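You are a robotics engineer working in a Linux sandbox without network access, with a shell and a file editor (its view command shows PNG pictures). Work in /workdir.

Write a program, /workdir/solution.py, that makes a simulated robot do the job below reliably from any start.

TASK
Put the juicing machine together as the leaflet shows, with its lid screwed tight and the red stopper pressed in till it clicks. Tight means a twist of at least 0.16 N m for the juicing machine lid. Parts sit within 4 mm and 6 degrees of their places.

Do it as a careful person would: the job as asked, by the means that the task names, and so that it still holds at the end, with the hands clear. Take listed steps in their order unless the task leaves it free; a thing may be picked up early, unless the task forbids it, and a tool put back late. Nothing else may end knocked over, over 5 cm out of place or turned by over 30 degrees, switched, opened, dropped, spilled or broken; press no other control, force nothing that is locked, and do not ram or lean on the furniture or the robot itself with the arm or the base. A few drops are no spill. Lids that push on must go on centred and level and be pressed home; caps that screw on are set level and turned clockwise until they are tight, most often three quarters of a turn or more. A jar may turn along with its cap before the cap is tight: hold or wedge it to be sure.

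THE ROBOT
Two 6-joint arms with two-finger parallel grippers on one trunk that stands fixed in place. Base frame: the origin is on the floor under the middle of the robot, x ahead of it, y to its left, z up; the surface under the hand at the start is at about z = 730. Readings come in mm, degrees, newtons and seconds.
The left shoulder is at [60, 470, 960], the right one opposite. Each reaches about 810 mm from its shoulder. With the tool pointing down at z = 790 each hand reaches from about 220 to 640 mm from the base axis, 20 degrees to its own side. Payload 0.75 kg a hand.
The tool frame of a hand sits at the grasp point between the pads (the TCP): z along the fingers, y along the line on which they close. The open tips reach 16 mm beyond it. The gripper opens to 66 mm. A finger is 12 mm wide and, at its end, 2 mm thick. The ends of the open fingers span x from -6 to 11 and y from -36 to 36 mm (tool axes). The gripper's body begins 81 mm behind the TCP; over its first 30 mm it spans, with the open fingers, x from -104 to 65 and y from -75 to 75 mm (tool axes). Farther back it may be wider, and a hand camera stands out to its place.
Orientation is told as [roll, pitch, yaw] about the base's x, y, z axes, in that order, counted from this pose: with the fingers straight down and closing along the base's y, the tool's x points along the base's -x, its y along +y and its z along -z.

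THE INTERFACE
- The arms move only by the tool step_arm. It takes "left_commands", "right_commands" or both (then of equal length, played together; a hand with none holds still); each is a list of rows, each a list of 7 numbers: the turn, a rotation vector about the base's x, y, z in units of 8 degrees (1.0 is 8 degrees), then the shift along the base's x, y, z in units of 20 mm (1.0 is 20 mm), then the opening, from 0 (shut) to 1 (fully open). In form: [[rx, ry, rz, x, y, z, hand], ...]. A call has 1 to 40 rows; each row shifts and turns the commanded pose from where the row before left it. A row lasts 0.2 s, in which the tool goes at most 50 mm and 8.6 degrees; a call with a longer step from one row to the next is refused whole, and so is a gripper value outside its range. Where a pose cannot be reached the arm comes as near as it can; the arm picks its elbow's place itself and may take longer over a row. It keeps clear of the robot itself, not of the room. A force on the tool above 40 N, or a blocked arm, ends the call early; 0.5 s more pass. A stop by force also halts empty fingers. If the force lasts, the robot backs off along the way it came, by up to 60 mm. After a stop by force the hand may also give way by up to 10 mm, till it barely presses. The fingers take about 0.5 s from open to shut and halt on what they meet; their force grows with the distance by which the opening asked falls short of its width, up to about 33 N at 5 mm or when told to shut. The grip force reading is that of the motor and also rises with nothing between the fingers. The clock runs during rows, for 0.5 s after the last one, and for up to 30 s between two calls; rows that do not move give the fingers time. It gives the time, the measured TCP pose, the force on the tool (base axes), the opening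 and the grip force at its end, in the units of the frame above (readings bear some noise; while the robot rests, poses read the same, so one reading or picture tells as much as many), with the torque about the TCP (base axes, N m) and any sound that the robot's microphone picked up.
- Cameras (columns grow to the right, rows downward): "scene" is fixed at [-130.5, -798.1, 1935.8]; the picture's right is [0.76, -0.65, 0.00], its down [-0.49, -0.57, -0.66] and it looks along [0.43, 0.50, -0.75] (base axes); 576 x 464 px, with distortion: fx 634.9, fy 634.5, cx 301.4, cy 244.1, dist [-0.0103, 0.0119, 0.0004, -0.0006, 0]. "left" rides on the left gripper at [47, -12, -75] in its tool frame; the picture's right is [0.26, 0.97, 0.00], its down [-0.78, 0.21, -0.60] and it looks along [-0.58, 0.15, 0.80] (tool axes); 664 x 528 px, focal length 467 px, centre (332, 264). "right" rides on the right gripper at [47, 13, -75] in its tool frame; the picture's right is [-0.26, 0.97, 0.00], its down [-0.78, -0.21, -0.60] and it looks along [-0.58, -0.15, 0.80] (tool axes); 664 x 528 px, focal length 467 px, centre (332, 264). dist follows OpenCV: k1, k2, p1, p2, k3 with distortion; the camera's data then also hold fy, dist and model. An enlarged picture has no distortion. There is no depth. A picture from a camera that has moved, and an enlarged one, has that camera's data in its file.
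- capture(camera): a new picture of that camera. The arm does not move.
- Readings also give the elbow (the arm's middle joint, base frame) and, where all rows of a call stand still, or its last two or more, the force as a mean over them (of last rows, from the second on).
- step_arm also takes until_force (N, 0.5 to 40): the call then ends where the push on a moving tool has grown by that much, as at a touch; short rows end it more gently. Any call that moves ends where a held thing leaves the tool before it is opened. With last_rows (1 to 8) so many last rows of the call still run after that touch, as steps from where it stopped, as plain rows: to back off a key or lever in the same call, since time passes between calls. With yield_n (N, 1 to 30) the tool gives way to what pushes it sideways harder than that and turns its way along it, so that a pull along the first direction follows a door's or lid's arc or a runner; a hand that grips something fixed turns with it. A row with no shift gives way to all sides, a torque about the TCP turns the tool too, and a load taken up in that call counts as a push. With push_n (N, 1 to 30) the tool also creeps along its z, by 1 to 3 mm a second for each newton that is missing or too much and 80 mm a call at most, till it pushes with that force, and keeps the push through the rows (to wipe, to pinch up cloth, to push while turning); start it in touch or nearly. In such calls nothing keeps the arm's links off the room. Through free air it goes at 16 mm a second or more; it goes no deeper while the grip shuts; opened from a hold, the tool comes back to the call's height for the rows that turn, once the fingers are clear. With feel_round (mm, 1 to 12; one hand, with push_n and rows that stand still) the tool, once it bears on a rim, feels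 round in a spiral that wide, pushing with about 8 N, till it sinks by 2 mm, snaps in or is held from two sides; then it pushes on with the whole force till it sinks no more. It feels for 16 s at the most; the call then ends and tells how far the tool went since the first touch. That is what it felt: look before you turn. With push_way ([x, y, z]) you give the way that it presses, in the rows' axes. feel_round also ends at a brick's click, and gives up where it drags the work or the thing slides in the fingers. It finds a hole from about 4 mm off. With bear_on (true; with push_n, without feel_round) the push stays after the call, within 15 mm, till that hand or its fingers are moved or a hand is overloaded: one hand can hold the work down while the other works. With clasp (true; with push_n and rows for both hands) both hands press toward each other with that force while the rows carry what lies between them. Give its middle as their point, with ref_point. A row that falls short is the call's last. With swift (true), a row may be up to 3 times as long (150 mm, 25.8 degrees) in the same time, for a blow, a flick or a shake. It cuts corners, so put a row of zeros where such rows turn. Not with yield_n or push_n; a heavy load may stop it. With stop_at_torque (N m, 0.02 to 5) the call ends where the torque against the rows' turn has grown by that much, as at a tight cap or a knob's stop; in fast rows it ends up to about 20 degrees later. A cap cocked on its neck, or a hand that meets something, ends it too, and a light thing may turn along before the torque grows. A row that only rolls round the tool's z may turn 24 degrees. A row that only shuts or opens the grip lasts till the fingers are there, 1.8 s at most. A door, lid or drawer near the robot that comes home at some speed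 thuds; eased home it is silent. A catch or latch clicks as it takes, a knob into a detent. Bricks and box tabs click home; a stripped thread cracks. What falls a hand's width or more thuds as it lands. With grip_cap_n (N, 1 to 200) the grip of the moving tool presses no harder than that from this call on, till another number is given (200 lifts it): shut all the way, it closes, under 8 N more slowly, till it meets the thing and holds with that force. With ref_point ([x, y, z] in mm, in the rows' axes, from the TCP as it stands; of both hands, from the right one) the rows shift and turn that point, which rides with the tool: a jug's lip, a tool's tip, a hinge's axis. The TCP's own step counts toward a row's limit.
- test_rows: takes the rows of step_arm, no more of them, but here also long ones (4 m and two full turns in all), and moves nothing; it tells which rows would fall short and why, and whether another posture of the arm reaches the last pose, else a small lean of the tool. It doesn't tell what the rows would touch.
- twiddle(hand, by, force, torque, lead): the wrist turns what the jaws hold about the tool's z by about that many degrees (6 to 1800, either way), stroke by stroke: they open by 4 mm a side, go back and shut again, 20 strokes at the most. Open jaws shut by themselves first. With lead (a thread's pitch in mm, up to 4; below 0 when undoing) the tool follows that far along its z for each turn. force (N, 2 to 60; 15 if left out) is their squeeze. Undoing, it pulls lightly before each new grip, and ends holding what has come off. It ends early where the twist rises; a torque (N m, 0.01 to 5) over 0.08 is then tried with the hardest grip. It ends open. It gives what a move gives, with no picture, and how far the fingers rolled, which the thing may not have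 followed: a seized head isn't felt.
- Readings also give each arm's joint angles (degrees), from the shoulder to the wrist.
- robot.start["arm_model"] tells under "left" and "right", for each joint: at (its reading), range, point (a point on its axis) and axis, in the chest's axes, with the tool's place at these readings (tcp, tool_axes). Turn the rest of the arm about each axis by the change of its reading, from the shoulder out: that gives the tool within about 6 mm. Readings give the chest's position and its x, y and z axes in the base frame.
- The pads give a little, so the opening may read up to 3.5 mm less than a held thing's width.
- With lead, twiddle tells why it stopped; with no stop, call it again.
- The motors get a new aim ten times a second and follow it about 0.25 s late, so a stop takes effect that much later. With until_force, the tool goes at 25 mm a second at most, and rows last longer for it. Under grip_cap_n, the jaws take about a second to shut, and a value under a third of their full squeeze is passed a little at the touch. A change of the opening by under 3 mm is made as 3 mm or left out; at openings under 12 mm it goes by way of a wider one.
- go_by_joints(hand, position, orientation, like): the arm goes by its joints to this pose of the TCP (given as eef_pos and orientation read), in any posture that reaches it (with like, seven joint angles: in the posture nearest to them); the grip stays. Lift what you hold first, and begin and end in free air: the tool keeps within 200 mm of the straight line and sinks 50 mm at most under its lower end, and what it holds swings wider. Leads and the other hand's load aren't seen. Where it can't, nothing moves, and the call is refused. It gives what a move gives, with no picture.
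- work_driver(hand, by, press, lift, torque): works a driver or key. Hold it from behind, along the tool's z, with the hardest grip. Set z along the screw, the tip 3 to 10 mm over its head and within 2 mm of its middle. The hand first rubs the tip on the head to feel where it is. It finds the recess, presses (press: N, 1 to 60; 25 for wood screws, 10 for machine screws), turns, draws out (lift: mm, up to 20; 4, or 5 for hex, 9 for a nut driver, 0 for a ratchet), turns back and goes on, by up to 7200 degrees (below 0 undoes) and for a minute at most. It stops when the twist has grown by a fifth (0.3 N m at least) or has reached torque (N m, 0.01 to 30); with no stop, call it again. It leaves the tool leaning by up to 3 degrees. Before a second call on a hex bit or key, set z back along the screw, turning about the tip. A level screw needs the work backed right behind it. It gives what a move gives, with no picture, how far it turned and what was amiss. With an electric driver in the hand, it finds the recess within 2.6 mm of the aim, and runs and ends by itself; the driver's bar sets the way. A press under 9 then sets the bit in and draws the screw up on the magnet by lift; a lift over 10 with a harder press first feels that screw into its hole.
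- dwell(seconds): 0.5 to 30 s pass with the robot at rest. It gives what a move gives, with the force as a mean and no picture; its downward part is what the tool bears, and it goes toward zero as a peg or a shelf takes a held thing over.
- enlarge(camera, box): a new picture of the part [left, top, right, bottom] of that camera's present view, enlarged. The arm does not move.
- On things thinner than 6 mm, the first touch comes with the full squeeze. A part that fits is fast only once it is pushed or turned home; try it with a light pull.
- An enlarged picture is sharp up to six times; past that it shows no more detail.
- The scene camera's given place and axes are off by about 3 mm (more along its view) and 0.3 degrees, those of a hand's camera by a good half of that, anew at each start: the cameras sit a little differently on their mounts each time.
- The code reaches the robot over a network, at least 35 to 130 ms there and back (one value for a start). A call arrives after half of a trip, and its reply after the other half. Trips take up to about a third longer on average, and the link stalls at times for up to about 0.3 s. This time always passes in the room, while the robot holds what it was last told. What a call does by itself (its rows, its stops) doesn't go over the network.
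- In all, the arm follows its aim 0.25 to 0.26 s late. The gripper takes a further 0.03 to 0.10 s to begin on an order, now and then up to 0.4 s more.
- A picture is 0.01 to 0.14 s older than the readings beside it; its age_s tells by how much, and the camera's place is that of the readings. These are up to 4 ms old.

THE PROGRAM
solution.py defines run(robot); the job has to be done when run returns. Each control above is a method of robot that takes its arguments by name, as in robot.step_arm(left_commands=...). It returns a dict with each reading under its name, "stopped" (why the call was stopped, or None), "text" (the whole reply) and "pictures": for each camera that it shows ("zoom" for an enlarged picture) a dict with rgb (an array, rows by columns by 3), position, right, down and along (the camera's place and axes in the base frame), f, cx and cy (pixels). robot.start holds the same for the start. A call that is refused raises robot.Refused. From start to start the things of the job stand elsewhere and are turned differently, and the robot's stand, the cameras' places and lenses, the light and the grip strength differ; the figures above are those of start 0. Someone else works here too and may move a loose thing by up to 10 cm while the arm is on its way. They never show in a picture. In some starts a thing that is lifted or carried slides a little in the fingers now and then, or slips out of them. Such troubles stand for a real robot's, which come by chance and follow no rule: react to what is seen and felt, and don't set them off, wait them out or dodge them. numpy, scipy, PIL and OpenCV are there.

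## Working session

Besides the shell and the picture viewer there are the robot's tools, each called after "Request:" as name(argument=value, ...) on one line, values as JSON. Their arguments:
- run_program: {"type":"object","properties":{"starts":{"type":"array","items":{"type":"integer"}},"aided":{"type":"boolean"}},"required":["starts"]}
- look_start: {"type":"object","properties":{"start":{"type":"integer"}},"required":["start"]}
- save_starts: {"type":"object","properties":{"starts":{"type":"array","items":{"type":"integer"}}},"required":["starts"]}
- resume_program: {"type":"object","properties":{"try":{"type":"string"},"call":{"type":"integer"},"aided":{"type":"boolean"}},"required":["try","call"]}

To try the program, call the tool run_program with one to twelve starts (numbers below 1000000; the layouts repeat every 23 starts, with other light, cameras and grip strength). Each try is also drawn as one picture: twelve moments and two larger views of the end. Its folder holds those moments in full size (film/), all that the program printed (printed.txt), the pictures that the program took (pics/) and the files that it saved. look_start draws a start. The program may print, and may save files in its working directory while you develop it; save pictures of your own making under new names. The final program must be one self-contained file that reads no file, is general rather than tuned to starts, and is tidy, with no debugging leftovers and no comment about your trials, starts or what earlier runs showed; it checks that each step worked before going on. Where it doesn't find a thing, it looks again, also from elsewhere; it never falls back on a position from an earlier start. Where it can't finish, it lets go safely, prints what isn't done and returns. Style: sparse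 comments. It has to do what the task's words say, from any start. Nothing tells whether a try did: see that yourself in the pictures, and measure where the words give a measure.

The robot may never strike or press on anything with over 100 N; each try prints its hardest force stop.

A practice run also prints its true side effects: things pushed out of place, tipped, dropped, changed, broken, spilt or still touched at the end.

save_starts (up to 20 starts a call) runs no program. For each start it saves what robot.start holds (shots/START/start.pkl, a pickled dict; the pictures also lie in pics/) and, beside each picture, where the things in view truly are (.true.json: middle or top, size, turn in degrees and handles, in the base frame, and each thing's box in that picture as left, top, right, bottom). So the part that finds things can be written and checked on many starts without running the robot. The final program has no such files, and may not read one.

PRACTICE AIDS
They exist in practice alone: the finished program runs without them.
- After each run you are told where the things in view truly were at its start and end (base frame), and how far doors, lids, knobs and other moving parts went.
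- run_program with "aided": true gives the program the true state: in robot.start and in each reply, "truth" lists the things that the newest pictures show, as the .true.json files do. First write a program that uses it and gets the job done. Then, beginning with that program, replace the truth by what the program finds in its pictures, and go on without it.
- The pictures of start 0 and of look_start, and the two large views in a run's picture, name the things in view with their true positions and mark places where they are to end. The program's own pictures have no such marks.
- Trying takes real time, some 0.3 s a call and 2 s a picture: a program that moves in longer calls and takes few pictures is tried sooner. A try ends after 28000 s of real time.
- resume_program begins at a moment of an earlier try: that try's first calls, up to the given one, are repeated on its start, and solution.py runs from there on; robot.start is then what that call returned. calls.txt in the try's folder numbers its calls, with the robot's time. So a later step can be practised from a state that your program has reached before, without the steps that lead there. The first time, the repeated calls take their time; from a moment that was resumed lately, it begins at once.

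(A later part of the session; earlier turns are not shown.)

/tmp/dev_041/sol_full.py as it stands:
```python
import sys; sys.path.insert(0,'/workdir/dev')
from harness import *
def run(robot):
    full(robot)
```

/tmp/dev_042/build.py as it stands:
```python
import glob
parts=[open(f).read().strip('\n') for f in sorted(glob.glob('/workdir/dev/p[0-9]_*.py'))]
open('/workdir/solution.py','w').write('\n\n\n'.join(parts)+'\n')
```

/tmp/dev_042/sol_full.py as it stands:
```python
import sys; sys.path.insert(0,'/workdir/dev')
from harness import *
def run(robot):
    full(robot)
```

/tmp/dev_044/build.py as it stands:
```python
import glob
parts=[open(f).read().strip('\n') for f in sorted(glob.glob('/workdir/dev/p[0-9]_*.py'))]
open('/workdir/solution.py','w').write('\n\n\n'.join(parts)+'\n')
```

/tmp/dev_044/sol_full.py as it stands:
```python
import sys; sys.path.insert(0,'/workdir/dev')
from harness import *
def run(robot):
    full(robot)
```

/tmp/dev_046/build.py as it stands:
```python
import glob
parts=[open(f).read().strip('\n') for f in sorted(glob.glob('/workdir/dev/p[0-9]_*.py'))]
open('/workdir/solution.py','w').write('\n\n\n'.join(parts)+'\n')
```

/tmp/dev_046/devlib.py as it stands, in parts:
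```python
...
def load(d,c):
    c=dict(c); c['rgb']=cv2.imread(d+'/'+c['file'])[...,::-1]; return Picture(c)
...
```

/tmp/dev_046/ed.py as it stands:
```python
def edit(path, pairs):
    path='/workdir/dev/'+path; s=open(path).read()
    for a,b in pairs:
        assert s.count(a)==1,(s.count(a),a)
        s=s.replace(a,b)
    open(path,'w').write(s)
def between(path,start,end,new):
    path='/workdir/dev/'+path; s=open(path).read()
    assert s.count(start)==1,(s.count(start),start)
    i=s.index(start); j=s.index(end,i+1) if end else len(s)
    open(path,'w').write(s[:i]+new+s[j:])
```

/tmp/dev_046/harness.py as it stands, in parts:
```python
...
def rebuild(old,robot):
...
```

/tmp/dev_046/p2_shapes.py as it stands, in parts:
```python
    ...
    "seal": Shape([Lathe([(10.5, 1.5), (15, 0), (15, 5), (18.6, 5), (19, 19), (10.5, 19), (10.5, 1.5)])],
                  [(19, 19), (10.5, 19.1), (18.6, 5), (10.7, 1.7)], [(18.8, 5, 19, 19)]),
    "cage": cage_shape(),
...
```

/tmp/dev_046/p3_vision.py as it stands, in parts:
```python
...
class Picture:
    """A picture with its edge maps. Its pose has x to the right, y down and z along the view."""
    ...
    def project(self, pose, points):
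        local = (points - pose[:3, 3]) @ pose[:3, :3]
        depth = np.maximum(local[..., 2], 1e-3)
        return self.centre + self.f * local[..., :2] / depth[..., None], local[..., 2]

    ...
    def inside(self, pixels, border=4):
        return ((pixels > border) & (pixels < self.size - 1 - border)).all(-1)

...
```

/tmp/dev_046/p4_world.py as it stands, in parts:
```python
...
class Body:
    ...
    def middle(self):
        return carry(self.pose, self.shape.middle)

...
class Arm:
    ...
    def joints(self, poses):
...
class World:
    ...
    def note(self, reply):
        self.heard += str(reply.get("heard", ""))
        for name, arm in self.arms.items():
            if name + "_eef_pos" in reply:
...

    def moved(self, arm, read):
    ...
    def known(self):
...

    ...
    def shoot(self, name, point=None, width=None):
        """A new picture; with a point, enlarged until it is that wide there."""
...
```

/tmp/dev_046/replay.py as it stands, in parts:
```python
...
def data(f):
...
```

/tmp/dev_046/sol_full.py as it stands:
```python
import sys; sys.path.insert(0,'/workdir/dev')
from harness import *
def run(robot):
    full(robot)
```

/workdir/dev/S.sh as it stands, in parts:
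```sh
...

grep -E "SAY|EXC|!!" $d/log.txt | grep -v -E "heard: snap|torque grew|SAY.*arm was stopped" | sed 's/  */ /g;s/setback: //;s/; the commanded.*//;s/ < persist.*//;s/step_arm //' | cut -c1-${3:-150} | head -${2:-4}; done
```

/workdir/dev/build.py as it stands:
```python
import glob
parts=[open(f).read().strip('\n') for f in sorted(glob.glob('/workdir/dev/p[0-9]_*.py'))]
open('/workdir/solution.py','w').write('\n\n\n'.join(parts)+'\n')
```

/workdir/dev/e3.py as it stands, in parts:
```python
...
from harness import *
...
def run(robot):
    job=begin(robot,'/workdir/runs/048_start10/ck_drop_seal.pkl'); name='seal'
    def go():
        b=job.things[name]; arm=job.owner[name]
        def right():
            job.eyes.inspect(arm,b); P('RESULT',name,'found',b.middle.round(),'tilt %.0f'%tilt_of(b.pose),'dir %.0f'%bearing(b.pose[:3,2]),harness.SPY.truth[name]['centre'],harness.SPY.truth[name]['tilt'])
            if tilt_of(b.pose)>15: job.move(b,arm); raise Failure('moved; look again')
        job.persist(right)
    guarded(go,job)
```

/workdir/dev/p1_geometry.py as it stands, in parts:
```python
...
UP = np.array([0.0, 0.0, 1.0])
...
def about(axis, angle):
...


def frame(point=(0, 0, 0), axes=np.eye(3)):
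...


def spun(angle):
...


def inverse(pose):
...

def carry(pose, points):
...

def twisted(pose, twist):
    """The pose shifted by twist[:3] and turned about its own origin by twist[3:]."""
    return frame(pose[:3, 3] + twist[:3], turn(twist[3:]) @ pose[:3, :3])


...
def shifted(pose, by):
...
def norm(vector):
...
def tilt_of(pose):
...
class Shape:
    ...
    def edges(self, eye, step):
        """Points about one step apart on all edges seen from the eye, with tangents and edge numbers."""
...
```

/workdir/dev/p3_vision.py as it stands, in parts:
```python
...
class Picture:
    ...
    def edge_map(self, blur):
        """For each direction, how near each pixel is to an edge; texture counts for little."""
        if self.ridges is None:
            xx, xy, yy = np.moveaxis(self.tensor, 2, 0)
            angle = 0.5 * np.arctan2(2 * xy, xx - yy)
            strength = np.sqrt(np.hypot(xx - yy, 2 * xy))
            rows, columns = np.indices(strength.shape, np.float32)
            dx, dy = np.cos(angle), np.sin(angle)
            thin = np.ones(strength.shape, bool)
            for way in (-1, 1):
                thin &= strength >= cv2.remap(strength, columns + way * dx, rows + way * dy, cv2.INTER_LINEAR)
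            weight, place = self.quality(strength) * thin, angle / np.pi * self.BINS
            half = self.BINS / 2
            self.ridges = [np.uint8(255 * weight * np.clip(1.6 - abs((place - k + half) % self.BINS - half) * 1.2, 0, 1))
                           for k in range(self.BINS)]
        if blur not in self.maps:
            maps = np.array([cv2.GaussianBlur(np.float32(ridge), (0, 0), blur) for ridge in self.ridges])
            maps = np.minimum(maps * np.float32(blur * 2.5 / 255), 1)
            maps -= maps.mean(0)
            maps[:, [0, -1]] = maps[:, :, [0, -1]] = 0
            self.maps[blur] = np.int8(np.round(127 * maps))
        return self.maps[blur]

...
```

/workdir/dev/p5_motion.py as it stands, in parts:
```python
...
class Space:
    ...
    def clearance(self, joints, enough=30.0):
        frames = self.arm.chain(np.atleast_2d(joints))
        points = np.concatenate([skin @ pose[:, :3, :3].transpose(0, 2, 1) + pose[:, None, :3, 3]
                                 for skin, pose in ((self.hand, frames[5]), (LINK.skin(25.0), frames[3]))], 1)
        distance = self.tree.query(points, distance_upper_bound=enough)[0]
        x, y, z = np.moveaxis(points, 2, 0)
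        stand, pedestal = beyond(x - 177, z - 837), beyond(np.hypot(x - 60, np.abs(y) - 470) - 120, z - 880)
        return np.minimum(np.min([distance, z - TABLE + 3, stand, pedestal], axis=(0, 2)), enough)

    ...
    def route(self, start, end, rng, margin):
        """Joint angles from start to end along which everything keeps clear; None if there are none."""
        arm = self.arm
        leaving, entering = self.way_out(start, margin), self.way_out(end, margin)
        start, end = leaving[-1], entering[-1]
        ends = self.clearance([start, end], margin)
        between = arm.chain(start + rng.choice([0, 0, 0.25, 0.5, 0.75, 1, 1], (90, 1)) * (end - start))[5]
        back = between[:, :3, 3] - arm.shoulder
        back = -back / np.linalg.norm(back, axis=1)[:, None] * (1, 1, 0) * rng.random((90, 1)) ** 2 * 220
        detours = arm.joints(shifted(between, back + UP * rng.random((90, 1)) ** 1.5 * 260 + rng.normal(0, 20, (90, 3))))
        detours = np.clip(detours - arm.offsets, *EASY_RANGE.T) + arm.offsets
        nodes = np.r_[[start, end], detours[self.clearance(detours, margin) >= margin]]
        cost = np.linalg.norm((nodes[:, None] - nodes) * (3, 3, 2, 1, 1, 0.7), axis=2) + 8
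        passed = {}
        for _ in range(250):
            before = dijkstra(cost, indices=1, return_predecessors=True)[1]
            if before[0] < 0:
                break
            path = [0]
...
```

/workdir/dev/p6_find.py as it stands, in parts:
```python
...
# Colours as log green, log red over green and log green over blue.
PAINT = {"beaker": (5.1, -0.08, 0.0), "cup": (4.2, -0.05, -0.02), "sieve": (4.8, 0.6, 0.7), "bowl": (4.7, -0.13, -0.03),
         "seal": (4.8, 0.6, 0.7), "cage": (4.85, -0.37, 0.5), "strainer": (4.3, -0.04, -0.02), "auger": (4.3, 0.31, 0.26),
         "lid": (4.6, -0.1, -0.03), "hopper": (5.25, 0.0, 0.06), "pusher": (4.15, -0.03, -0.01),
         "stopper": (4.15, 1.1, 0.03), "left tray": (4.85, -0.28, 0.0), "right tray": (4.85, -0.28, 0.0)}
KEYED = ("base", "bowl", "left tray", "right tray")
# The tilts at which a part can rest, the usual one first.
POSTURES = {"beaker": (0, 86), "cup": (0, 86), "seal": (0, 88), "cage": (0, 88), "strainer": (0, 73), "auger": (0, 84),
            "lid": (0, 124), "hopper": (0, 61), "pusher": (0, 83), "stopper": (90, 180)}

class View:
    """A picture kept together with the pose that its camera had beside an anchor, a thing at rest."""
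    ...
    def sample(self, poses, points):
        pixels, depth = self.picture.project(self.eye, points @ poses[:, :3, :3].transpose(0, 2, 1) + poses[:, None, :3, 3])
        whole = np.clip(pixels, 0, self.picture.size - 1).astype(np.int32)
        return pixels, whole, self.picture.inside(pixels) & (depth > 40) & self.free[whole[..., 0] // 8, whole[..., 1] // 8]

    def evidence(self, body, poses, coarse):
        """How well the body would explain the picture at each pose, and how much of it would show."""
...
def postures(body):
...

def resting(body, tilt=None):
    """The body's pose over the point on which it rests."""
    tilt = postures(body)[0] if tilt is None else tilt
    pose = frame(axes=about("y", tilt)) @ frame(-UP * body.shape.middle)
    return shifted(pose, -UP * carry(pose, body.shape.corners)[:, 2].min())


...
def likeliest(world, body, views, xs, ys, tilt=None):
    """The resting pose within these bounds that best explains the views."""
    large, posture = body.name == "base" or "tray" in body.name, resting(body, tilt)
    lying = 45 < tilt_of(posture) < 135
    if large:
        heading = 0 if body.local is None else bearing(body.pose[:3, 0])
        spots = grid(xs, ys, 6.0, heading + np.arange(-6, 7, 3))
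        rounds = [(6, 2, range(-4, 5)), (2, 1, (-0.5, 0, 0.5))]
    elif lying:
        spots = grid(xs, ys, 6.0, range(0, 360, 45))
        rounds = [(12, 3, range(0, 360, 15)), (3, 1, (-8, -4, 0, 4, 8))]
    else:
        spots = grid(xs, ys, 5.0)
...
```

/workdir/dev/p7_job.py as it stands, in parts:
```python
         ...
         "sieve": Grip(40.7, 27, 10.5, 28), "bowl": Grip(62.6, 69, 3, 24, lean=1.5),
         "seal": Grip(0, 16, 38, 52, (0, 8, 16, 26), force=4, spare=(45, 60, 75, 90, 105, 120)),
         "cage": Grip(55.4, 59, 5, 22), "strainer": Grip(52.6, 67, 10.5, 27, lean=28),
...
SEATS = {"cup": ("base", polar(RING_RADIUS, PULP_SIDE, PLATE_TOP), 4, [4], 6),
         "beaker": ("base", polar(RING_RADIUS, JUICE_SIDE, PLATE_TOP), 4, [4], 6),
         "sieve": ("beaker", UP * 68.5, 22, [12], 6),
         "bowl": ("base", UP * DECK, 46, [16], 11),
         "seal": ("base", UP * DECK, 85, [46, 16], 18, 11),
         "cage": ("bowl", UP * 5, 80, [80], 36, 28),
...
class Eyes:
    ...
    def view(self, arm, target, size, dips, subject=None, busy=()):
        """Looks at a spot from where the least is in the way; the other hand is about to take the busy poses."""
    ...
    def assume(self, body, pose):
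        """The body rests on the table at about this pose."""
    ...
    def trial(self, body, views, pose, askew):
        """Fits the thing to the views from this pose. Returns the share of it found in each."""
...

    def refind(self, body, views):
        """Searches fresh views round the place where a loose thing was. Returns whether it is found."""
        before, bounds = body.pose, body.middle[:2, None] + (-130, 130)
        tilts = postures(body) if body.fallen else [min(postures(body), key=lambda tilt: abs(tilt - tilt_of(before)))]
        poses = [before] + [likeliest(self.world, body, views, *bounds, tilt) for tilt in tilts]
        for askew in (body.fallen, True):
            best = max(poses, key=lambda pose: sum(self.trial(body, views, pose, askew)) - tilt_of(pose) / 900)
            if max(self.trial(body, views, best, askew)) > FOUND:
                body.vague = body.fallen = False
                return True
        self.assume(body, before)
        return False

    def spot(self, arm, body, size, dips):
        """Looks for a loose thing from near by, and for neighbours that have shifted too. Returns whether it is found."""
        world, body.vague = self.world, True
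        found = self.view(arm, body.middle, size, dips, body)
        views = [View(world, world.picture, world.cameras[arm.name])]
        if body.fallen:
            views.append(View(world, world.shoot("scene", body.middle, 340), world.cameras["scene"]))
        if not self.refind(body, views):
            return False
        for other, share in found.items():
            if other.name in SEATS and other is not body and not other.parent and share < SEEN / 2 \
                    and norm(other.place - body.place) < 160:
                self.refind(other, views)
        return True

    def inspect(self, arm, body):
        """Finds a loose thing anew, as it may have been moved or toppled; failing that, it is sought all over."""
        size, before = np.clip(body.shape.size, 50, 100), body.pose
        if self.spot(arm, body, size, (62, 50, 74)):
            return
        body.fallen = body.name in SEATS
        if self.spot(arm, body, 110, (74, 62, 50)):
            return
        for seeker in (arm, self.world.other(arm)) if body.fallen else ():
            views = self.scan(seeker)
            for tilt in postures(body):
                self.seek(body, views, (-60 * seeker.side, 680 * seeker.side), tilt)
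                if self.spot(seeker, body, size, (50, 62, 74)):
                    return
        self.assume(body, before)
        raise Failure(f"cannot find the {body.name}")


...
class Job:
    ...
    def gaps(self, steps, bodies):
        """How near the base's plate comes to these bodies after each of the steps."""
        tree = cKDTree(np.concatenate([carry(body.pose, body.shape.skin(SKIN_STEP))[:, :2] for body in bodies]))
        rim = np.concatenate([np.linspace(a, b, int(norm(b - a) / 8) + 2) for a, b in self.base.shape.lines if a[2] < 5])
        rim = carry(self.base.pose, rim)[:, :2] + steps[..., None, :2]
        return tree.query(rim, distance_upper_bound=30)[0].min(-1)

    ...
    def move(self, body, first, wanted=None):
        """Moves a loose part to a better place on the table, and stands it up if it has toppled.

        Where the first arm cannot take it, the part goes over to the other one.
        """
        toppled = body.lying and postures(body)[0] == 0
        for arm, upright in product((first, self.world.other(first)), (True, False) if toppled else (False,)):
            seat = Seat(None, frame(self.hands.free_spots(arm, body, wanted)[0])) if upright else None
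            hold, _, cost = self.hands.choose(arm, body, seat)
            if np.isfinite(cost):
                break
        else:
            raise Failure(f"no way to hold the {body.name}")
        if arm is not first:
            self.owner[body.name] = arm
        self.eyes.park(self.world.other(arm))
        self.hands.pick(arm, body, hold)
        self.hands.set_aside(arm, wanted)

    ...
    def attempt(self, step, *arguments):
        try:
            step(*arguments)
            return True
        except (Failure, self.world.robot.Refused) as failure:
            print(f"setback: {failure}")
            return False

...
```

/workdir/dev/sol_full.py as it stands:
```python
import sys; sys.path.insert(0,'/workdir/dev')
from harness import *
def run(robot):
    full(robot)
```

Request:
resume_program(try="048_start10", call=146, aided=true)

```text
start 10: the program ran to its end; ended at 278 s after 59 calls; force stops 0; side effects: none; picture: runs/049_start10/film.png
truly, at the start (base frame, mm): juicing machine base middle [474.0, -50.0, 823.0], turned -83.0 degrees; pulp cup middle [489.0, -471.0, 782.0], turned -92.0 degrees; juice beaker middle [494.0, -271.0, 782.0], turned -92.0 degrees; froth sieve middle [407.0, -369.0, 750.0], turned -92.0 degrees; juicing bowl middle [569.0, 330.0, 777.0], turned -90.0 degrees; shaft seal middle [286.0, -245.0, 740.0], turned 23.0 degrees; wiper cage middle [619.0, -299.0, 766.0], turned -92.0 degrees; strainer basket middle [615.0, -449.0, 772.0], turned -92.0 degrees; juicing auger middle [476.0, 195.0, 775.0], turned -166.0 degrees; feed hopper middle [598.0, 175.0, 757.0], turned -90.0 degrees; food pusher middle [351.0, 179.0, 780.0], turned -78.0 degrees; juicing machine lid middle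 [403.0, 338.0, 775.0], turned -90.0 degrees; spout stopper middle [276.0, -322.0, 741.0], turned 6.0 degrees; juicing machine fittings tray middle [517.0, -372.0, 734.0], turned -92.0 degrees; juicing machine parts tray middle [495.0, 265.0, 734.0], turned -90.0 degrees
truly, at the end (base frame, mm): juicing machine base middle [474.0, -50.0, 823.0], turned -83.0 degrees; pulp cup middle [484.0, -449.0, 782.0], turned -93.0 degrees; juice beaker middle [485.0, -223.0, 786.0], turned -93.0 degrees; froth sieve middle [403.0, -310.0, 750.0], turned -95.0 degrees; juicing bowl middle [569.0, 330.0, 777.0], turned -90.0 degrees; shaft seal middle [270.0, -238.0, 739.0], turned 78.0 degrees; wiper cage middle [607.0, -276.0, 766.0], turned -102.0 degrees; strainer basket middle [608.0, -431.0, 772.0], turned -91.0 degrees; juicing auger middle [476.0, 195.0, 775.0], turned -166.0 degrees; feed hopper middle [598.0, 175.0, 757.0], turned -90.0 degrees; food pusher middle [351.0, 179.0, 780.0], turned -78.0 degrees; juicing machine lid middle [403.0, 338.0, 775.0], turned -90.0 degrees; spout stopper middle [276.0, -322.0, 741.0], turned 6.0 degrees; juicing machine parts tray middle [495.0, 265.0, 734.0], turned -90.0 degrees; juicing machine fittings tray middle [517.0, -372.0, 734.0], turned -92.0 degrees
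```

```bash
cd /workdir; python3 dev/build.py; grep -E "RESULT|SAY|EXC|!!|choose|held" runs/049_start10/log.txt | sed 's/  */ /g;s/setback: //;s/ < persist.*//' | cut -c1-200 | uniq | head -34
```

```text
 189 #150 RESULT seal found [ 288. -118. 750.] tilt 91 dir 37 [293.0, -111.0, 749.0] 90
 189 #150 choose seal cost inf z at pick [0.41 0.31 0.86] put [-0.86 -0.06 0.5 ] [ 280. -239. 740.]
 189 #150 choose seal cost 36.6 z at pick [-0.41 -0.31 -0.86]
 210 #163 held seal 0.59 in base [-231.4 -42.3] z 48.1 F [ 2.1 2.8 -3.1] | true in base [-225.7 -39.4] z [29. 68.] tilt 90 yaw 29
 216 #166 held seal 0.40 in base [-259.9 -159.4] z 52.2 F [ 3.1 1.5 -2.4] | true in base [-257.1 -163.5] z [33. 75.] tilt 94 yaw -63
 226 #173 SAY moved; look again right:11 < attempt:751
 231 #176 RESULT seal found [ 273. -243. 749.] tilt 88 dir -59 [275.0, -243.0, 749.0] 90
 231 #176 choose seal cost 33.6 z at pick [-0.35 0.59 -0.73] put [-0.35 0.61 -0.71] [ 274. -247. 754.]
 248 #189 held seal 0.54 in base [-261.9 -163.7] z 48.0 F [ 2. 1.1 -1.8] | true in base [-259.5 -167.2] z [27. 73.] tilt 90 yaw -65
 260 #193 held seal 0.52 in base [-261.1 -162.4] z 25.8 F [-2.6 -1.9 -0.1] | true in base [-260.8 -161. ] z [31. 52.] tilt 178 yaw 161
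 270 #202 SAY moved; look again right:11 < attempt:751
 278 #205 RESULT seal found [ 268. -242. 740.] tilt 0 dir -153 [270.0, -238.0, 739.0] 180
```

```bash
cd /workdir; ls runs/049_start10 | grep jpg | tr '\n' ' '; python3 - <<'E'
import cv2,glob,numpy as np
fs=sorted(glob.glob('/workdir/runs/049_start10/pics/*.png')); print([f.split('/')[-1] for f in fs])
E
```

```text
o0149.jpg o0153.jpg o0154.jpg o0157.jpg o0158.jpg o0162.jpg o0163.jpg o0165.jpg o0166.jpg o0176.jpg o0179.jpg o0180.jpg o0183.jpg o0184.jpg o0188.jpg o0189.jpg o0192.jpg o0193.jpg o0205.jpg ['175_right.png', '176_zoom.png', '180_right.png', '181_zoom.png', '184_right.png', '185_zoom.png', '190_right.png', '191_zoom.png', '193_right.png', '194_zoom.png', '206_right.png', '209_right.png', '210_zoom.png', '213_right.png', '214_zoom.png', '219_right.png', '220_zoom.png', '224_right.png', '225_zoom.png', '238_right.png']
```

```bash
cd /workdir/runs/049_start10/pics; python3 - <<'E'
import cv2,numpy as np
out=[]
for f in ('175_right','176_zoom','180_right','206_right','224_right','238_right'):
    im=cv2.imread(f+'.png'); hsv=cv2.cvtColor(im,cv2.COLOR_BGR2HSV)
    m=((hsv[...,0]>5)&(hsv[...,0]<25)&(hsv[...,1]>150)).astype(np.uint8)
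    n,lab,st,c=cv2.connectedComponentsWithStats(m)
    k=min([i for i in range(1,n) if st[i,4]>150],key=lambda i:np.hypot(*(c[i]-(im.shape[1]/2,im.shape[0]/2))))
    r=int(max(st[k,2:4])*0.8)+5; p=cv2.getRectSubPix(im,(2*r,2*r),tuple(map(float,c[k]))); out.append(cv2.resize(p,(300,300),interpolation=cv2.INTER_CUBIC))
cv2.imwrite('/tmp/seal.png',np.vstack([np.hstack(out[:3]),np.hstack(out[3:])]))
E
```

```text
(no output)
```

View /tmp/seal.png

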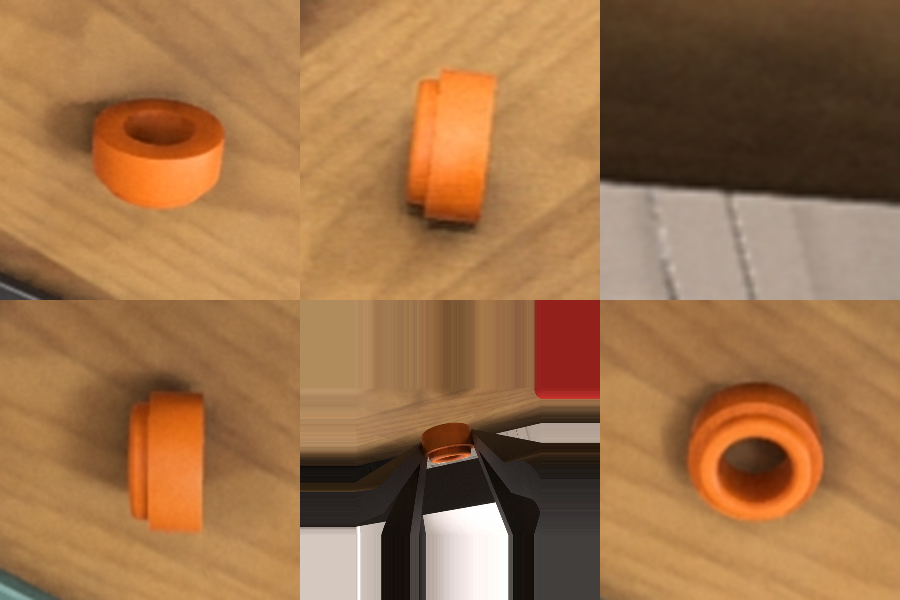

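```bash
cd /workdir/dev; python3 - <<'E'
from ed import *
edit('p2_shapes.py',[('[(19, 19), (10.5, 19.1), (18.6, 5), (10.7, 1.7)], [(18.8, 5, 19, 19)]),','''[(19, 19), (10.5, 19.1), (18.6, 5), (15.2, 0), (10.7, 1.7)],
                  [(18.8, 5, 19, 19), (15.4, 0.5, 15.4, 5)]),''')])
edit('p6_find.py',[('"seal": (0, 88), "cage": (0, 88), "strainer": (0, 73), "auger": (0, 84),\n            "lid"','"seal": (0, 88, 180), "cage": (0, 88), "strainer": (0, 73),\n            "auger": (0, 84), "lid"')])
edit('p7_job.py',[('spare=(45, 60, 75, 90, 105, 120))','spare=(45, 60, 75, 90, 105, 120, 135))'),
('- tilt_of(pose) / 900)','- 0.1 * (tilt_of(pose) > 45))')])
E
cat replay.py; cd ..; cp dev/e3.py solution.py
```

```text
"""offline helpers: pictures of a run by call number, and the world at a checkpoint brought forward by the readings"""
import sys; sys.path.insert(0,'/workdir/dev')
import devlib,json
from devlib import *
import harness
def pictures(run):
    d='/workdir/runs/'+run; calls=[l.split() for l in open(d+'/calls.txt')]
    shots=[int(c[0]) for c in calls if c[-1] in('capture','enlarge')]
    files=sorted((f for f in glob.glob(d+'/pics/*.png') if not os.path.basename(f).startswith('000')),key=lambda f:int(os.path.basename(f).split('_')[0]))
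    assert len(files)==len(shots),(len(files),len(shots))
    return dict(zip(shots,files))
def data(f):
    c=json.load(open(f[:-4]+'.json')); c['rgb']=cv2.imread(f)[...,::-1]; return c
def world_at(run,ck,call):
    """the checkpoint's world, moved on by the readings up to this call"""
    d='/workdir/runs/'+run; n0,old=pickle.load(open(d+'/ck_%s.pkl'%ck,'rb')); job=harness.rebuild(old,None); w=job.world
    for k,a,r in pickle.load(open(d+'/calls.pkl','rb'))[n0:call]:
        if k=='step_arm': w.note(r)
    return job
def shot(w,run,call,name):
    p=Picture(data(pictures(run)[call])); p.camera=w.cameras[name]
    if name in w.arms: w.moved(w.arms[name],p.pose@inverse(w.mounts[name]))
    w.picture=p; return p
```

Request:
resume_program(try="048_start10", call=146, aided=true)

```text
start 10: the program ran to its end; ended at 240 s after 32 calls; force stops 0; side effects: none; picture: runs/050_start10/film.png
truly, at the start (base frame, mm): juicing machine base middle [474.0, -50.0, 823.0], turned -83.0 degrees; pulp cup middle [489.0, -471.0, 782.0], turned -92.0 degrees; juice beaker middle [494.0, -271.0, 782.0], turned -92.0 degrees; froth sieve middle [407.0, -369.0, 750.0], turned -92.0 degrees; juicing bowl middle [569.0, 330.0, 777.0], turned -90.0 degrees; shaft seal middle [286.0, -245.0, 740.0], turned 23.0 degrees; wiper cage middle [619.0, -299.0, 766.0], turned -92.0 degrees; strainer basket middle [615.0, -449.0, 772.0], turned -92.0 degrees; juicing auger middle [476.0, 195.0, 775.0], turned -166.0 degrees; feed hopper middle [598.0, 175.0, 757.0], turned -90.0 degrees; food pusher middle [351.0, 179.0, 780.0], turned -78.0 degrees; juicing machine lid middle [403.0, 338.0, 775.0], turned -90.0 degrees; spout stopper middle [276.0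, -322.0, 741.0], turned 6.0 degrees; juicing machine fittings tray middle [517.0, -372.0, 734.0], turned -92.0 degrees; juicing machine parts tray middle [495.0, 265.0, 734.0], turned -90.0 degrees
truly, at the end (base frame, mm): juicing machine base middle [474.0, -50.0, 823.0], turned -83.0 degrees; pulp cup middle [484.0, -449.0, 782.0], turned -93.0 degrees; juice beaker middle [485.0, -223.0, 786.0], turned -93.0 degrees; froth sieve middle [403.0, -310.0, 750.0], turned -95.0 degrees; juicing bowl middle [569.0, 330.0, 777.0], turned -90.0 degrees; shaft seal middle [270.0, -236.0, 739.0], turned 5.0 degrees; wiper cage middle [607.0, -276.0, 766.0], turned -102.0 degrees; strainer basket middle [608.0, -431.0, 772.0], turned -91.0 degrees; juicing auger middle [476.0, 195.0, 775.0], turned -166.0 degrees; feed hopper middle [598.0, 175.0, 757.0], turned -90.0 degrees; food pusher middle [351.0, 179.0, 780.0], turned -78.0 degrees; juicing machine lid middle [403.0, 338.0, 775.0], turned -90.0 degrees; spout stopper middle [276.0, -322.0, 741.0], turned 6.0 degrees; juicing machine parts tray middle [495.0, 265.0, 734.0], turned -90.0 degrees; juicing machine fittings tray middle [517.0, -372.0, 734.0], turned -92.0 degrees; juicing machine leaflet middle [791.0, 248.0, 863.0], turned -90.0 degrees
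```

```bash
cd /workdir; python3 dev/build.py; grep -E "RESULT|SAY|EXC|!!|choose|held|refind" runs/050_start10/log.txt | sed 's/  */ /g;s/setback: //;s/ < persist.*//' | cut -c1-200 | uniq | head -34
```

```text
 189 #150 refind seal True [ 283.2 -121.8 748.1] tilt 84 | true [293.0, -111.0, 749.0] 90
 189 #150 RESULT seal found [ 291. -116. 749.] tilt 84 dir 38 [293.0, -111.0, 749.0] 90
 189 #150 choose seal cost 37.3 z at pick [-0.49 -0.39 -0.78] put [-0.18 0.68 -0.71] [ 272. -248. 754.]
 210 #163 held seal 0.28 in base [-229.1 -40.7] z 47.3 F [ 3.6 4.5 -2. ] | true in base [-225.6 -38.4] z [31. 69.] tilt 90 yaw 30
 223 #167 held seal 0.44 in base [-259.6 -162.2] z 32.7 F [ 1.4 0.5 -3.1] | true in base [-258.8 -161.2] z [36. 59.] tilt 175 yaw 88
 234 #175 SAY moved; look again right:11 < attempt:751
 240 #178 refind seal True [ 268.3 -240.5 730. ] tilt 0 | true [270.0, -236.0, 739.0] 180
 240 #178 RESULT seal found [ 268. -241. 740.] tilt 0 dir -154 [270.0, -236.0, 739.0] 180
```

```bash
cd /workdir; tail -32 runs/050_start10/calls.txt | head -8; ls runs/050_start10/pics/*.png | xargs -n1 basename | tr '\n' ' '; cat > /tmp/h4.py <<'E'
import sys; sys.path.insert(0,'/workdir/dev')
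from replay import *
n0,old=pickle.load(open('/workdir/runs/048_start10/ck_drop_seal.pkl','rb')); job=harness.rebuild(old,None); w=job.world
calls=pickle.load(open('/workdir/runs/050_start10/calls.pkl','rb'))
fs=sorted(glob.glob('/workdir/runs/050_start10/pics/*.png'))
for k,a,r in calls[:2]:
    if k=='step_arm': w.note(r)
views=[]
b=w.things['seal']
for f,name in zip(fs[:2],('right','scene')):
    p=Picture(data(f)); p.camera=w.cameras[name]
    if name in w.arms: w.moved(w.arms[name],p.pose@inverse(w.mounts[name])); w.fit(p,[o for o in w.known() if o is not b])
    views.append(View(w,p,w.cameras[name]))
ims=[]
for d in (38,-142):
  for rep in range(2):
    pose=frame((291,-116,749),about('z',d)@about('y',90))@frame(-b.shape.middle)
    print(d,np.round(job.eyes.trial(b,views,pose,True),2),b.middle.round(1),tilt_of(b.pose),[np.round(v.evidence(b,b.pose[None],False)[0],2) for v in views])
  for v in views:
    e,_=w.edges(v.picture,[b]); im=cv2.resize(v.picture.rgb[...,::-1],None,fx=4,fy=4,interpolation=cv2.INTER_CUBIC)
    for q in e.pixels: cv2.circle(im,tuple(int(x) for x in (q+0.5)*4),2,(255,0,0),-1)
    ims.append(cv2.getRectSubPix(im,(360,360),tuple(map(float,e.pixels.mean(0)*4))))
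cv2.imwrite('/tmp/seal.png',np.vstack([np.hstack(ims[:2]),np.hstack(ims[2:])]))
E
python3 /tmp/h4.py
```

```text
147 187.4 s step_arm
148 189.4 s step_arm
149 189.5 s capture
150 189.8 s enlarge
151 194.4 s step_arm
152 201.0 s step_arm
153 201.1 s capture
154 201.3 s enlarge
176_right.png 177_zoom.png 181_right.png 182_zoom.png 185_right.png 186_zoom.png 191_right.png 192_zoom.png 196_right.png 197_zoom.png 209_right.png 38 [0.38 0.27] [ 291.8 -114.3  745.3] 86.53747083479384 [array([0.3]), array([0.35])]
38 [0.37 0.28] [ 291.8 -114.3  745.4] 86.65542694685317 [array([0.3]), array([0.36])]
-142 [0.62 0.41] [ 292.4 -114.6  750.1] 90.52046292697311 [array([0.53]), array([0.45])]
-142 [0.62 0.42] [ 292.4 -114.6  750.1] 90.46841640897803 [array([0.53]), array([0.45])]
```

View /tmp/seal.png

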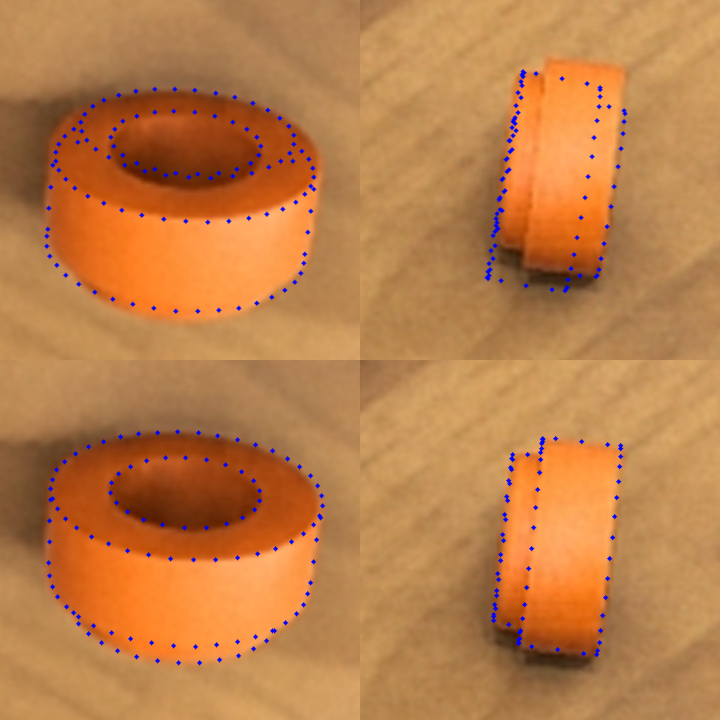

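```bash
cd /workdir/dev; python3 - <<'E'
from ed import *
between('p7_job.py','    def refind(self','    def inspect(self','''    def refind(self, body, views):
        """Searches fresh views round the place where a loose thing was. Returns whether it is found."""
        before, bounds = body.pose, body.middle[:2, None] + (-130, 130)
        tilts = postures(body) if body.fallen else [min(postures(body), key=lambda tilt: abs(tilt - tilt_of(before)))]
        poses = [before] + [likeliest(self.world, body, views, *bounds, tilt) for tilt in tilts]
        poses += [end_for_end(body, pose) for pose in poses[1:] if on_side(pose)]
        for askew in (body.fallen, True):
            best = max(poses, key=lambda pose: sum(self.trial(body, views, pose, askew)) - 0.1 * (tilt_of(pose) > 45))
            if max(self.trial(body, views, best, askew)) > FOUND:
                body.vague, body.fallen = False, toppled(body)
                return True
        self.assume(body, before)
        return False

    def spot(self, arm, body, size, dips):
        """Looks for a loose thing from near by, and for neighbours that have shifted. Returns whether it is found."""
        world, body.vague = self.world, True
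        found = self.view(arm, body.middle, size, dips, body)
        views = [View(world, world.picture, world.cameras[arm.name])]
        if body.fallen:
            views.append(View(world, world.shoot("scene", body.middle, 340), world.cameras["scene"]))
        if not self.refind(body, views):
            return False
        for other, share in found.items():
            loose = other.name in SEATS and other is not body and not other.parent
            if loose and share < SEEN / 2 and norm(other.place - body.place) < 160:
                self.refind(other, views)
        return True

''')
edit('p7_job.py',[('''        toppled = body.lying and postures(body)[0] == 0
        for arm, upright in product((first, self.world.other(first)), (True, False) if toppled else (False,)):''','''        for arm, upright in product((first, self.world.other(first)), (True, False) if toppled(body) else (False,)):''')])
edit('p6_find.py',[('''def resting(body, tilt=None):''','''def toppled(body):
    return body.lying and postures(body)[0] == 0


def on_side(pose):
    return 45 < tilt_of(pose) < 135


def end_for_end(body, pose):
    middle = carry(pose, body.shape.middle)
    return shifted(spun(180) @ shifted(pose, -middle), middle)


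def resting(body, tilt=None):'''),
('''    lying = 45 < tilt_of(posture) < 135
''','''    lying = on_side(posture)
'''),
('''PAINT = {"beaker": (5.1, -0.08, 0.0), "cup": (4.2, -0.05, -0.02), "sieve": (4.8, 0.6, 0.7), "bowl": (4.7, -0.13, -0.03),
         "seal": (4.8, 0.6, 0.7), "cage": (4.85, -0.37, 0.5), "strainer": (4.3, -0.04, -0.02), "auger": (4.3, 0.31, 0.26),
         "lid": (4.6, -0.1, -0.03), "hopper": (5.25, 0.0, 0.06), "pusher": (4.15, -0.03, -0.01),
         "stopper": (4.15, 1.1, 0.03), "left tray": (4.85, -0.28, 0.0), "right tray": (4.85, -0.28, 0.0)}''',
'''PAINT = {"beaker": (5.1, -0.08, 0.0), "cup": (4.2, -0.05, -0.02), "sieve": (4.8, 0.6, 0.7),
         "bowl": (4.7, -0.13, -0.03), "seal": (4.8, 0.6, 0.7), "cage": (4.85, -0.37, 0.5),
         "strainer": (4.3, -0.04, -0.02), "auger": (4.3, 0.31, 0.26), "lid": (4.6, -0.1, -0.03),
         "hopper": (5.25, 0.0, 0.06), "pusher": (4.15, -0.03, -0.01), "stopper": (4.15, 1.1, 0.03),
         "left tray": (4.85, -0.28, 0.0), "right tray": (4.85, -0.28, 0.0)}'''),
('''        pixels, depth = self.picture.project(self.eye, points @ poses[:, :3, :3].transpose(0, 2, 1) + poses[:, None, :3, 3])
        whole = np.clip(pixels, 0, self.picture.size - 1).astype(np.int32)
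        return pixels, whole, self.picture.inside(pixels) & (depth > 40) & self.free[whole[..., 0] // 8, whole[..., 1] // 8]
''','''        pixels, depth = self.picture.project(self.eye, carry_all(poses, points))
        whole = np.clip(pixels, 0, self.picture.size - 1).astype(np.int32)
        free = self.free[whole[..., 0] // 8, whole[..., 1] // 8]
        return pixels, whole, free & self.picture.inside(pixels) & (depth > 40)
''')])
edit('p1_geometry.py',[('''def twisted(pose, twist):''','''def carry_all(poses, points):
    return points @ poses[:, :3, :3].transpose(0, 2, 1) + poses[:, None, :3, 3]


def twisted(pose, twist):''')])
edit('p5_motion.py',[('''        points = np.concatenate([skin @ pose[:, :3, :3].transpose(0, 2, 1) + pose[:, None, :3, 3]
                                 for skin, pose in ((self.hand, frames[5]), (LINK.skin(25.0), frames[3]))], 1)
''','''        points = np.concatenate([carry_all(frames[5], self.hand), carry_all(frames[3], LINK.skin(25.0))], 1)
'''),
('''        detours = arm.joints(shifted(between, back + UP * rng.random((90, 1)) ** 1.5 * 260 + rng.normal(0, 20, (90, 3))))
''','''        rise = UP * rng.random((90, 1)) ** 1.5 * 260
        detours = arm.joints(shifted(between, back + rise + rng.normal(0, 20, (90, 3))))
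''')])
edit('p3_vision.py',[('''            self.ridges = [np.uint8(255 * weight * np.clip(1.6 - abs((place - k + half) % self.BINS - half) * 1.2, 0, 1))
                           for k in range(self.BINS)]
''','''            apart = (abs((place - k + half) % self.BINS - half) for k in range(self.BINS))
            self.ridges = [np.uint8(255 * weight * np.clip(1.6 - 1.2 * bins, 0, 1)) for bins in apart]
''')])
edit('p7_job.py',[('''        rim = np.concatenate([np.linspace(a, b, int(norm(b - a) / 8) + 2) for a, b in self.base.shape.lines if a[2] < 5])
        rim = carry(self.base.pose, rim)[:, :2] + steps[..., None, :2]
''','''        sides = [np.linspace(a, b, int(norm(b - a) / 8) + 2) for a, b in self.base.shape.lines if a[2] < 5]
        rim = carry(self.base.pose, np.concatenate(sides))[:, :2] + steps[..., None, :2]
''')])
E
cd ..; awk 'length>120{print FILENAME": "FNR": "length}' dev/p*.py;  cp dev/e3.py solution.py
```

```text
(no output)
```

Request:
resume_program(try="048_start10", call=146, aided=true)

```text
start 10: the program ran to its end; ended at 270 s after 59 calls; force stops 0; side effects: none; picture: runs/051_start10/film.png
truly, at the start (base frame, mm): juicing machine base middle [474.0, -50.0, 823.0], turned -83.0 degrees; pulp cup middle [489.0, -471.0, 782.0], turned -92.0 degrees; juice beaker middle [494.0, -271.0, 782.0], turned -92.0 degrees; froth sieve middle [407.0, -369.0, 750.0], turned -92.0 degrees; juicing bowl middle [569.0, 330.0, 777.0], turned -90.0 degrees; shaft seal middle [286.0, -245.0, 740.0], turned 23.0 degrees; wiper cage middle [619.0, -299.0, 766.0], turned -92.0 degrees; strainer basket middle [615.0, -449.0, 772.0], turned -92.0 degrees; juicing auger middle [476.0, 195.0, 775.0], turned -166.0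 degrees; feed hopper middle [598.0, 175.0, 757.0], turned -90.0 degrees; food pusher middle [351.0, 179.0, 780.0], turned -78.0 degrees; juicing machine lid middle [403.0, 338.0, 775.0], turned -90.0 degrees; spout stopper middle [276.0, -322.0, 741.0], turned 6.0 degrees; juicing machine fittings tray middle [517.0, -372.0, 734.0], turned -92.0 degrees; juicing machine parts tray middle [495.0, 265.0, 734.0], turned -90.0 degrees
truly, at the end (base frame, mm): juicing machine base middle [474.0, -50.0, 823.0], turned -83.0 degrees; pulp cup middle [484.0, -449.0, 782.0], turned -93.0 degrees; juice beaker middle [485.0, -223.0, 786.0], turned -93.0 degrees; froth sieve middle [403.0, -310.0, 750.0], turned -95.0 degrees; juicing bowl middle [569.0, 330.0, 777.0], turned -90.0 degrees; shaft seal middle [272.0, -236.0, 740.0], turned -146.0 degrees; wiper cage middle [607.0, -276.0, 766.0], turned -102.0 degrees; strainer basket middle [608.0, -431.0, 772.0], turned -91.0 degrees; juicing auger middle [476.0, 195.0, 775.0], turned -166.0 degrees; feed hopper middle [598.0, 175.0, 757.0], turned -90.0 degrees; food pusher middle [351.0, 179.0, 780.0], turned -78.0 degrees; juicing machine lid middle [403.0, 338.0, 775.0], turned -90.0 degrees; spout stopper middle [276.0, -322.0, 741.0], turned 6.0 degrees; juicing machine parts tray middle [495.0, 265.0, 734.0], turned -90.0 degrees; juicing machine fittings tray middle [517.0, -372.0, 734.0], turned -92.0 degrees
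```

```bash
cd /workdir; python3 dev/build.py; grep -E "RESULT|SAY|EXC|!!|choose|held|refind" runs/051_start10/log.txt | sed 's/  */ /g;s/setback: //;s/ < persist.*//' | cut -c1-200 | uniq | head -34
```

```text
 189 #150 refind seal True [ 300. -108.9 749.9] tilt 91 | true [293.0, -111.0, 749.0] 90
 189 #150 RESULT seal found [ 292. -115. 750.] tilt 91 dir -143 [293.0, -111.0, 749.0] 90
 189 #150 choose seal cost inf z at pick [-0.57 -0.43 0.7 ] put [-0.71 -0.01 0.71] [ 278. -240. 738.]
 189 #150 choose seal cost 39.0 z at pick [ 0.01 0.01 -1. ]
 206 #163 held seal 0.66 in base [-226.1 -38.4] z 48.3 F [ 0. 0. -2.] | true in base [-225.5 -37.4] z [30. 69.] tilt 90 yaw 30
 210 #166 held seal 0.63 in base [-261.1 -159.6] z 50.7 F [ 2.4 2.4 -2.5] | true in base [-260.5 -159. ] z [32. 72.] tilt 88 yaw 101
 220 #173 SAY moved; look again right:11 < attempt:751
 224 #177 refind seal True [ 264.6 -232.8 750.3] tilt 94 | true [269.0, -239.0, 749.0] 90
 224 #177 RESULT seal found [ 268. -242. 750.] tilt 94 dir -71 [269.0, -239.0, 749.0] 90
 224 #177 choose seal cost 34.6 z at pick [-0.25 0.71 -0.66] put [-0.71 -0.04 -0.71] [ 278. -240. 754.]
 244 #190 held seal 0.60 in base [-266.2 -162. ] z 49.8 F [ 0.6 1.6 -3.4] | true in base [-265.9 -161.4] z [29. 72.] tilt 90 yaw 102
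 253 #193 held seal 0.70 in base [-261.9 -164.2] z 26.8 F [ 1.1 0.7 -2.5] | true in base [-261.1 -164. ] z [27. 47.] tilt 2 yaw -62
 264 #201 SAY moved; look again right:11 < attempt:751
 269 #205 refind seal True [ 271.3 -239.4 730. ] tilt 0 | true [272.0, -236.0, 740.0] 0
 269 #205 RESULT seal found [ 271. -239. 740.] tilt 0 dir -78 [272.0, -236.0, 740.0] 0
```

```bash
cd /workdir; rm -rf /tmp/dev_052; cp -r dev /tmp/dev_052; cp dev/sol_full.py solution.py; df -h /workdir | tail -1
```

```text
/dev/vda        252G   11G   72G  13% /
```

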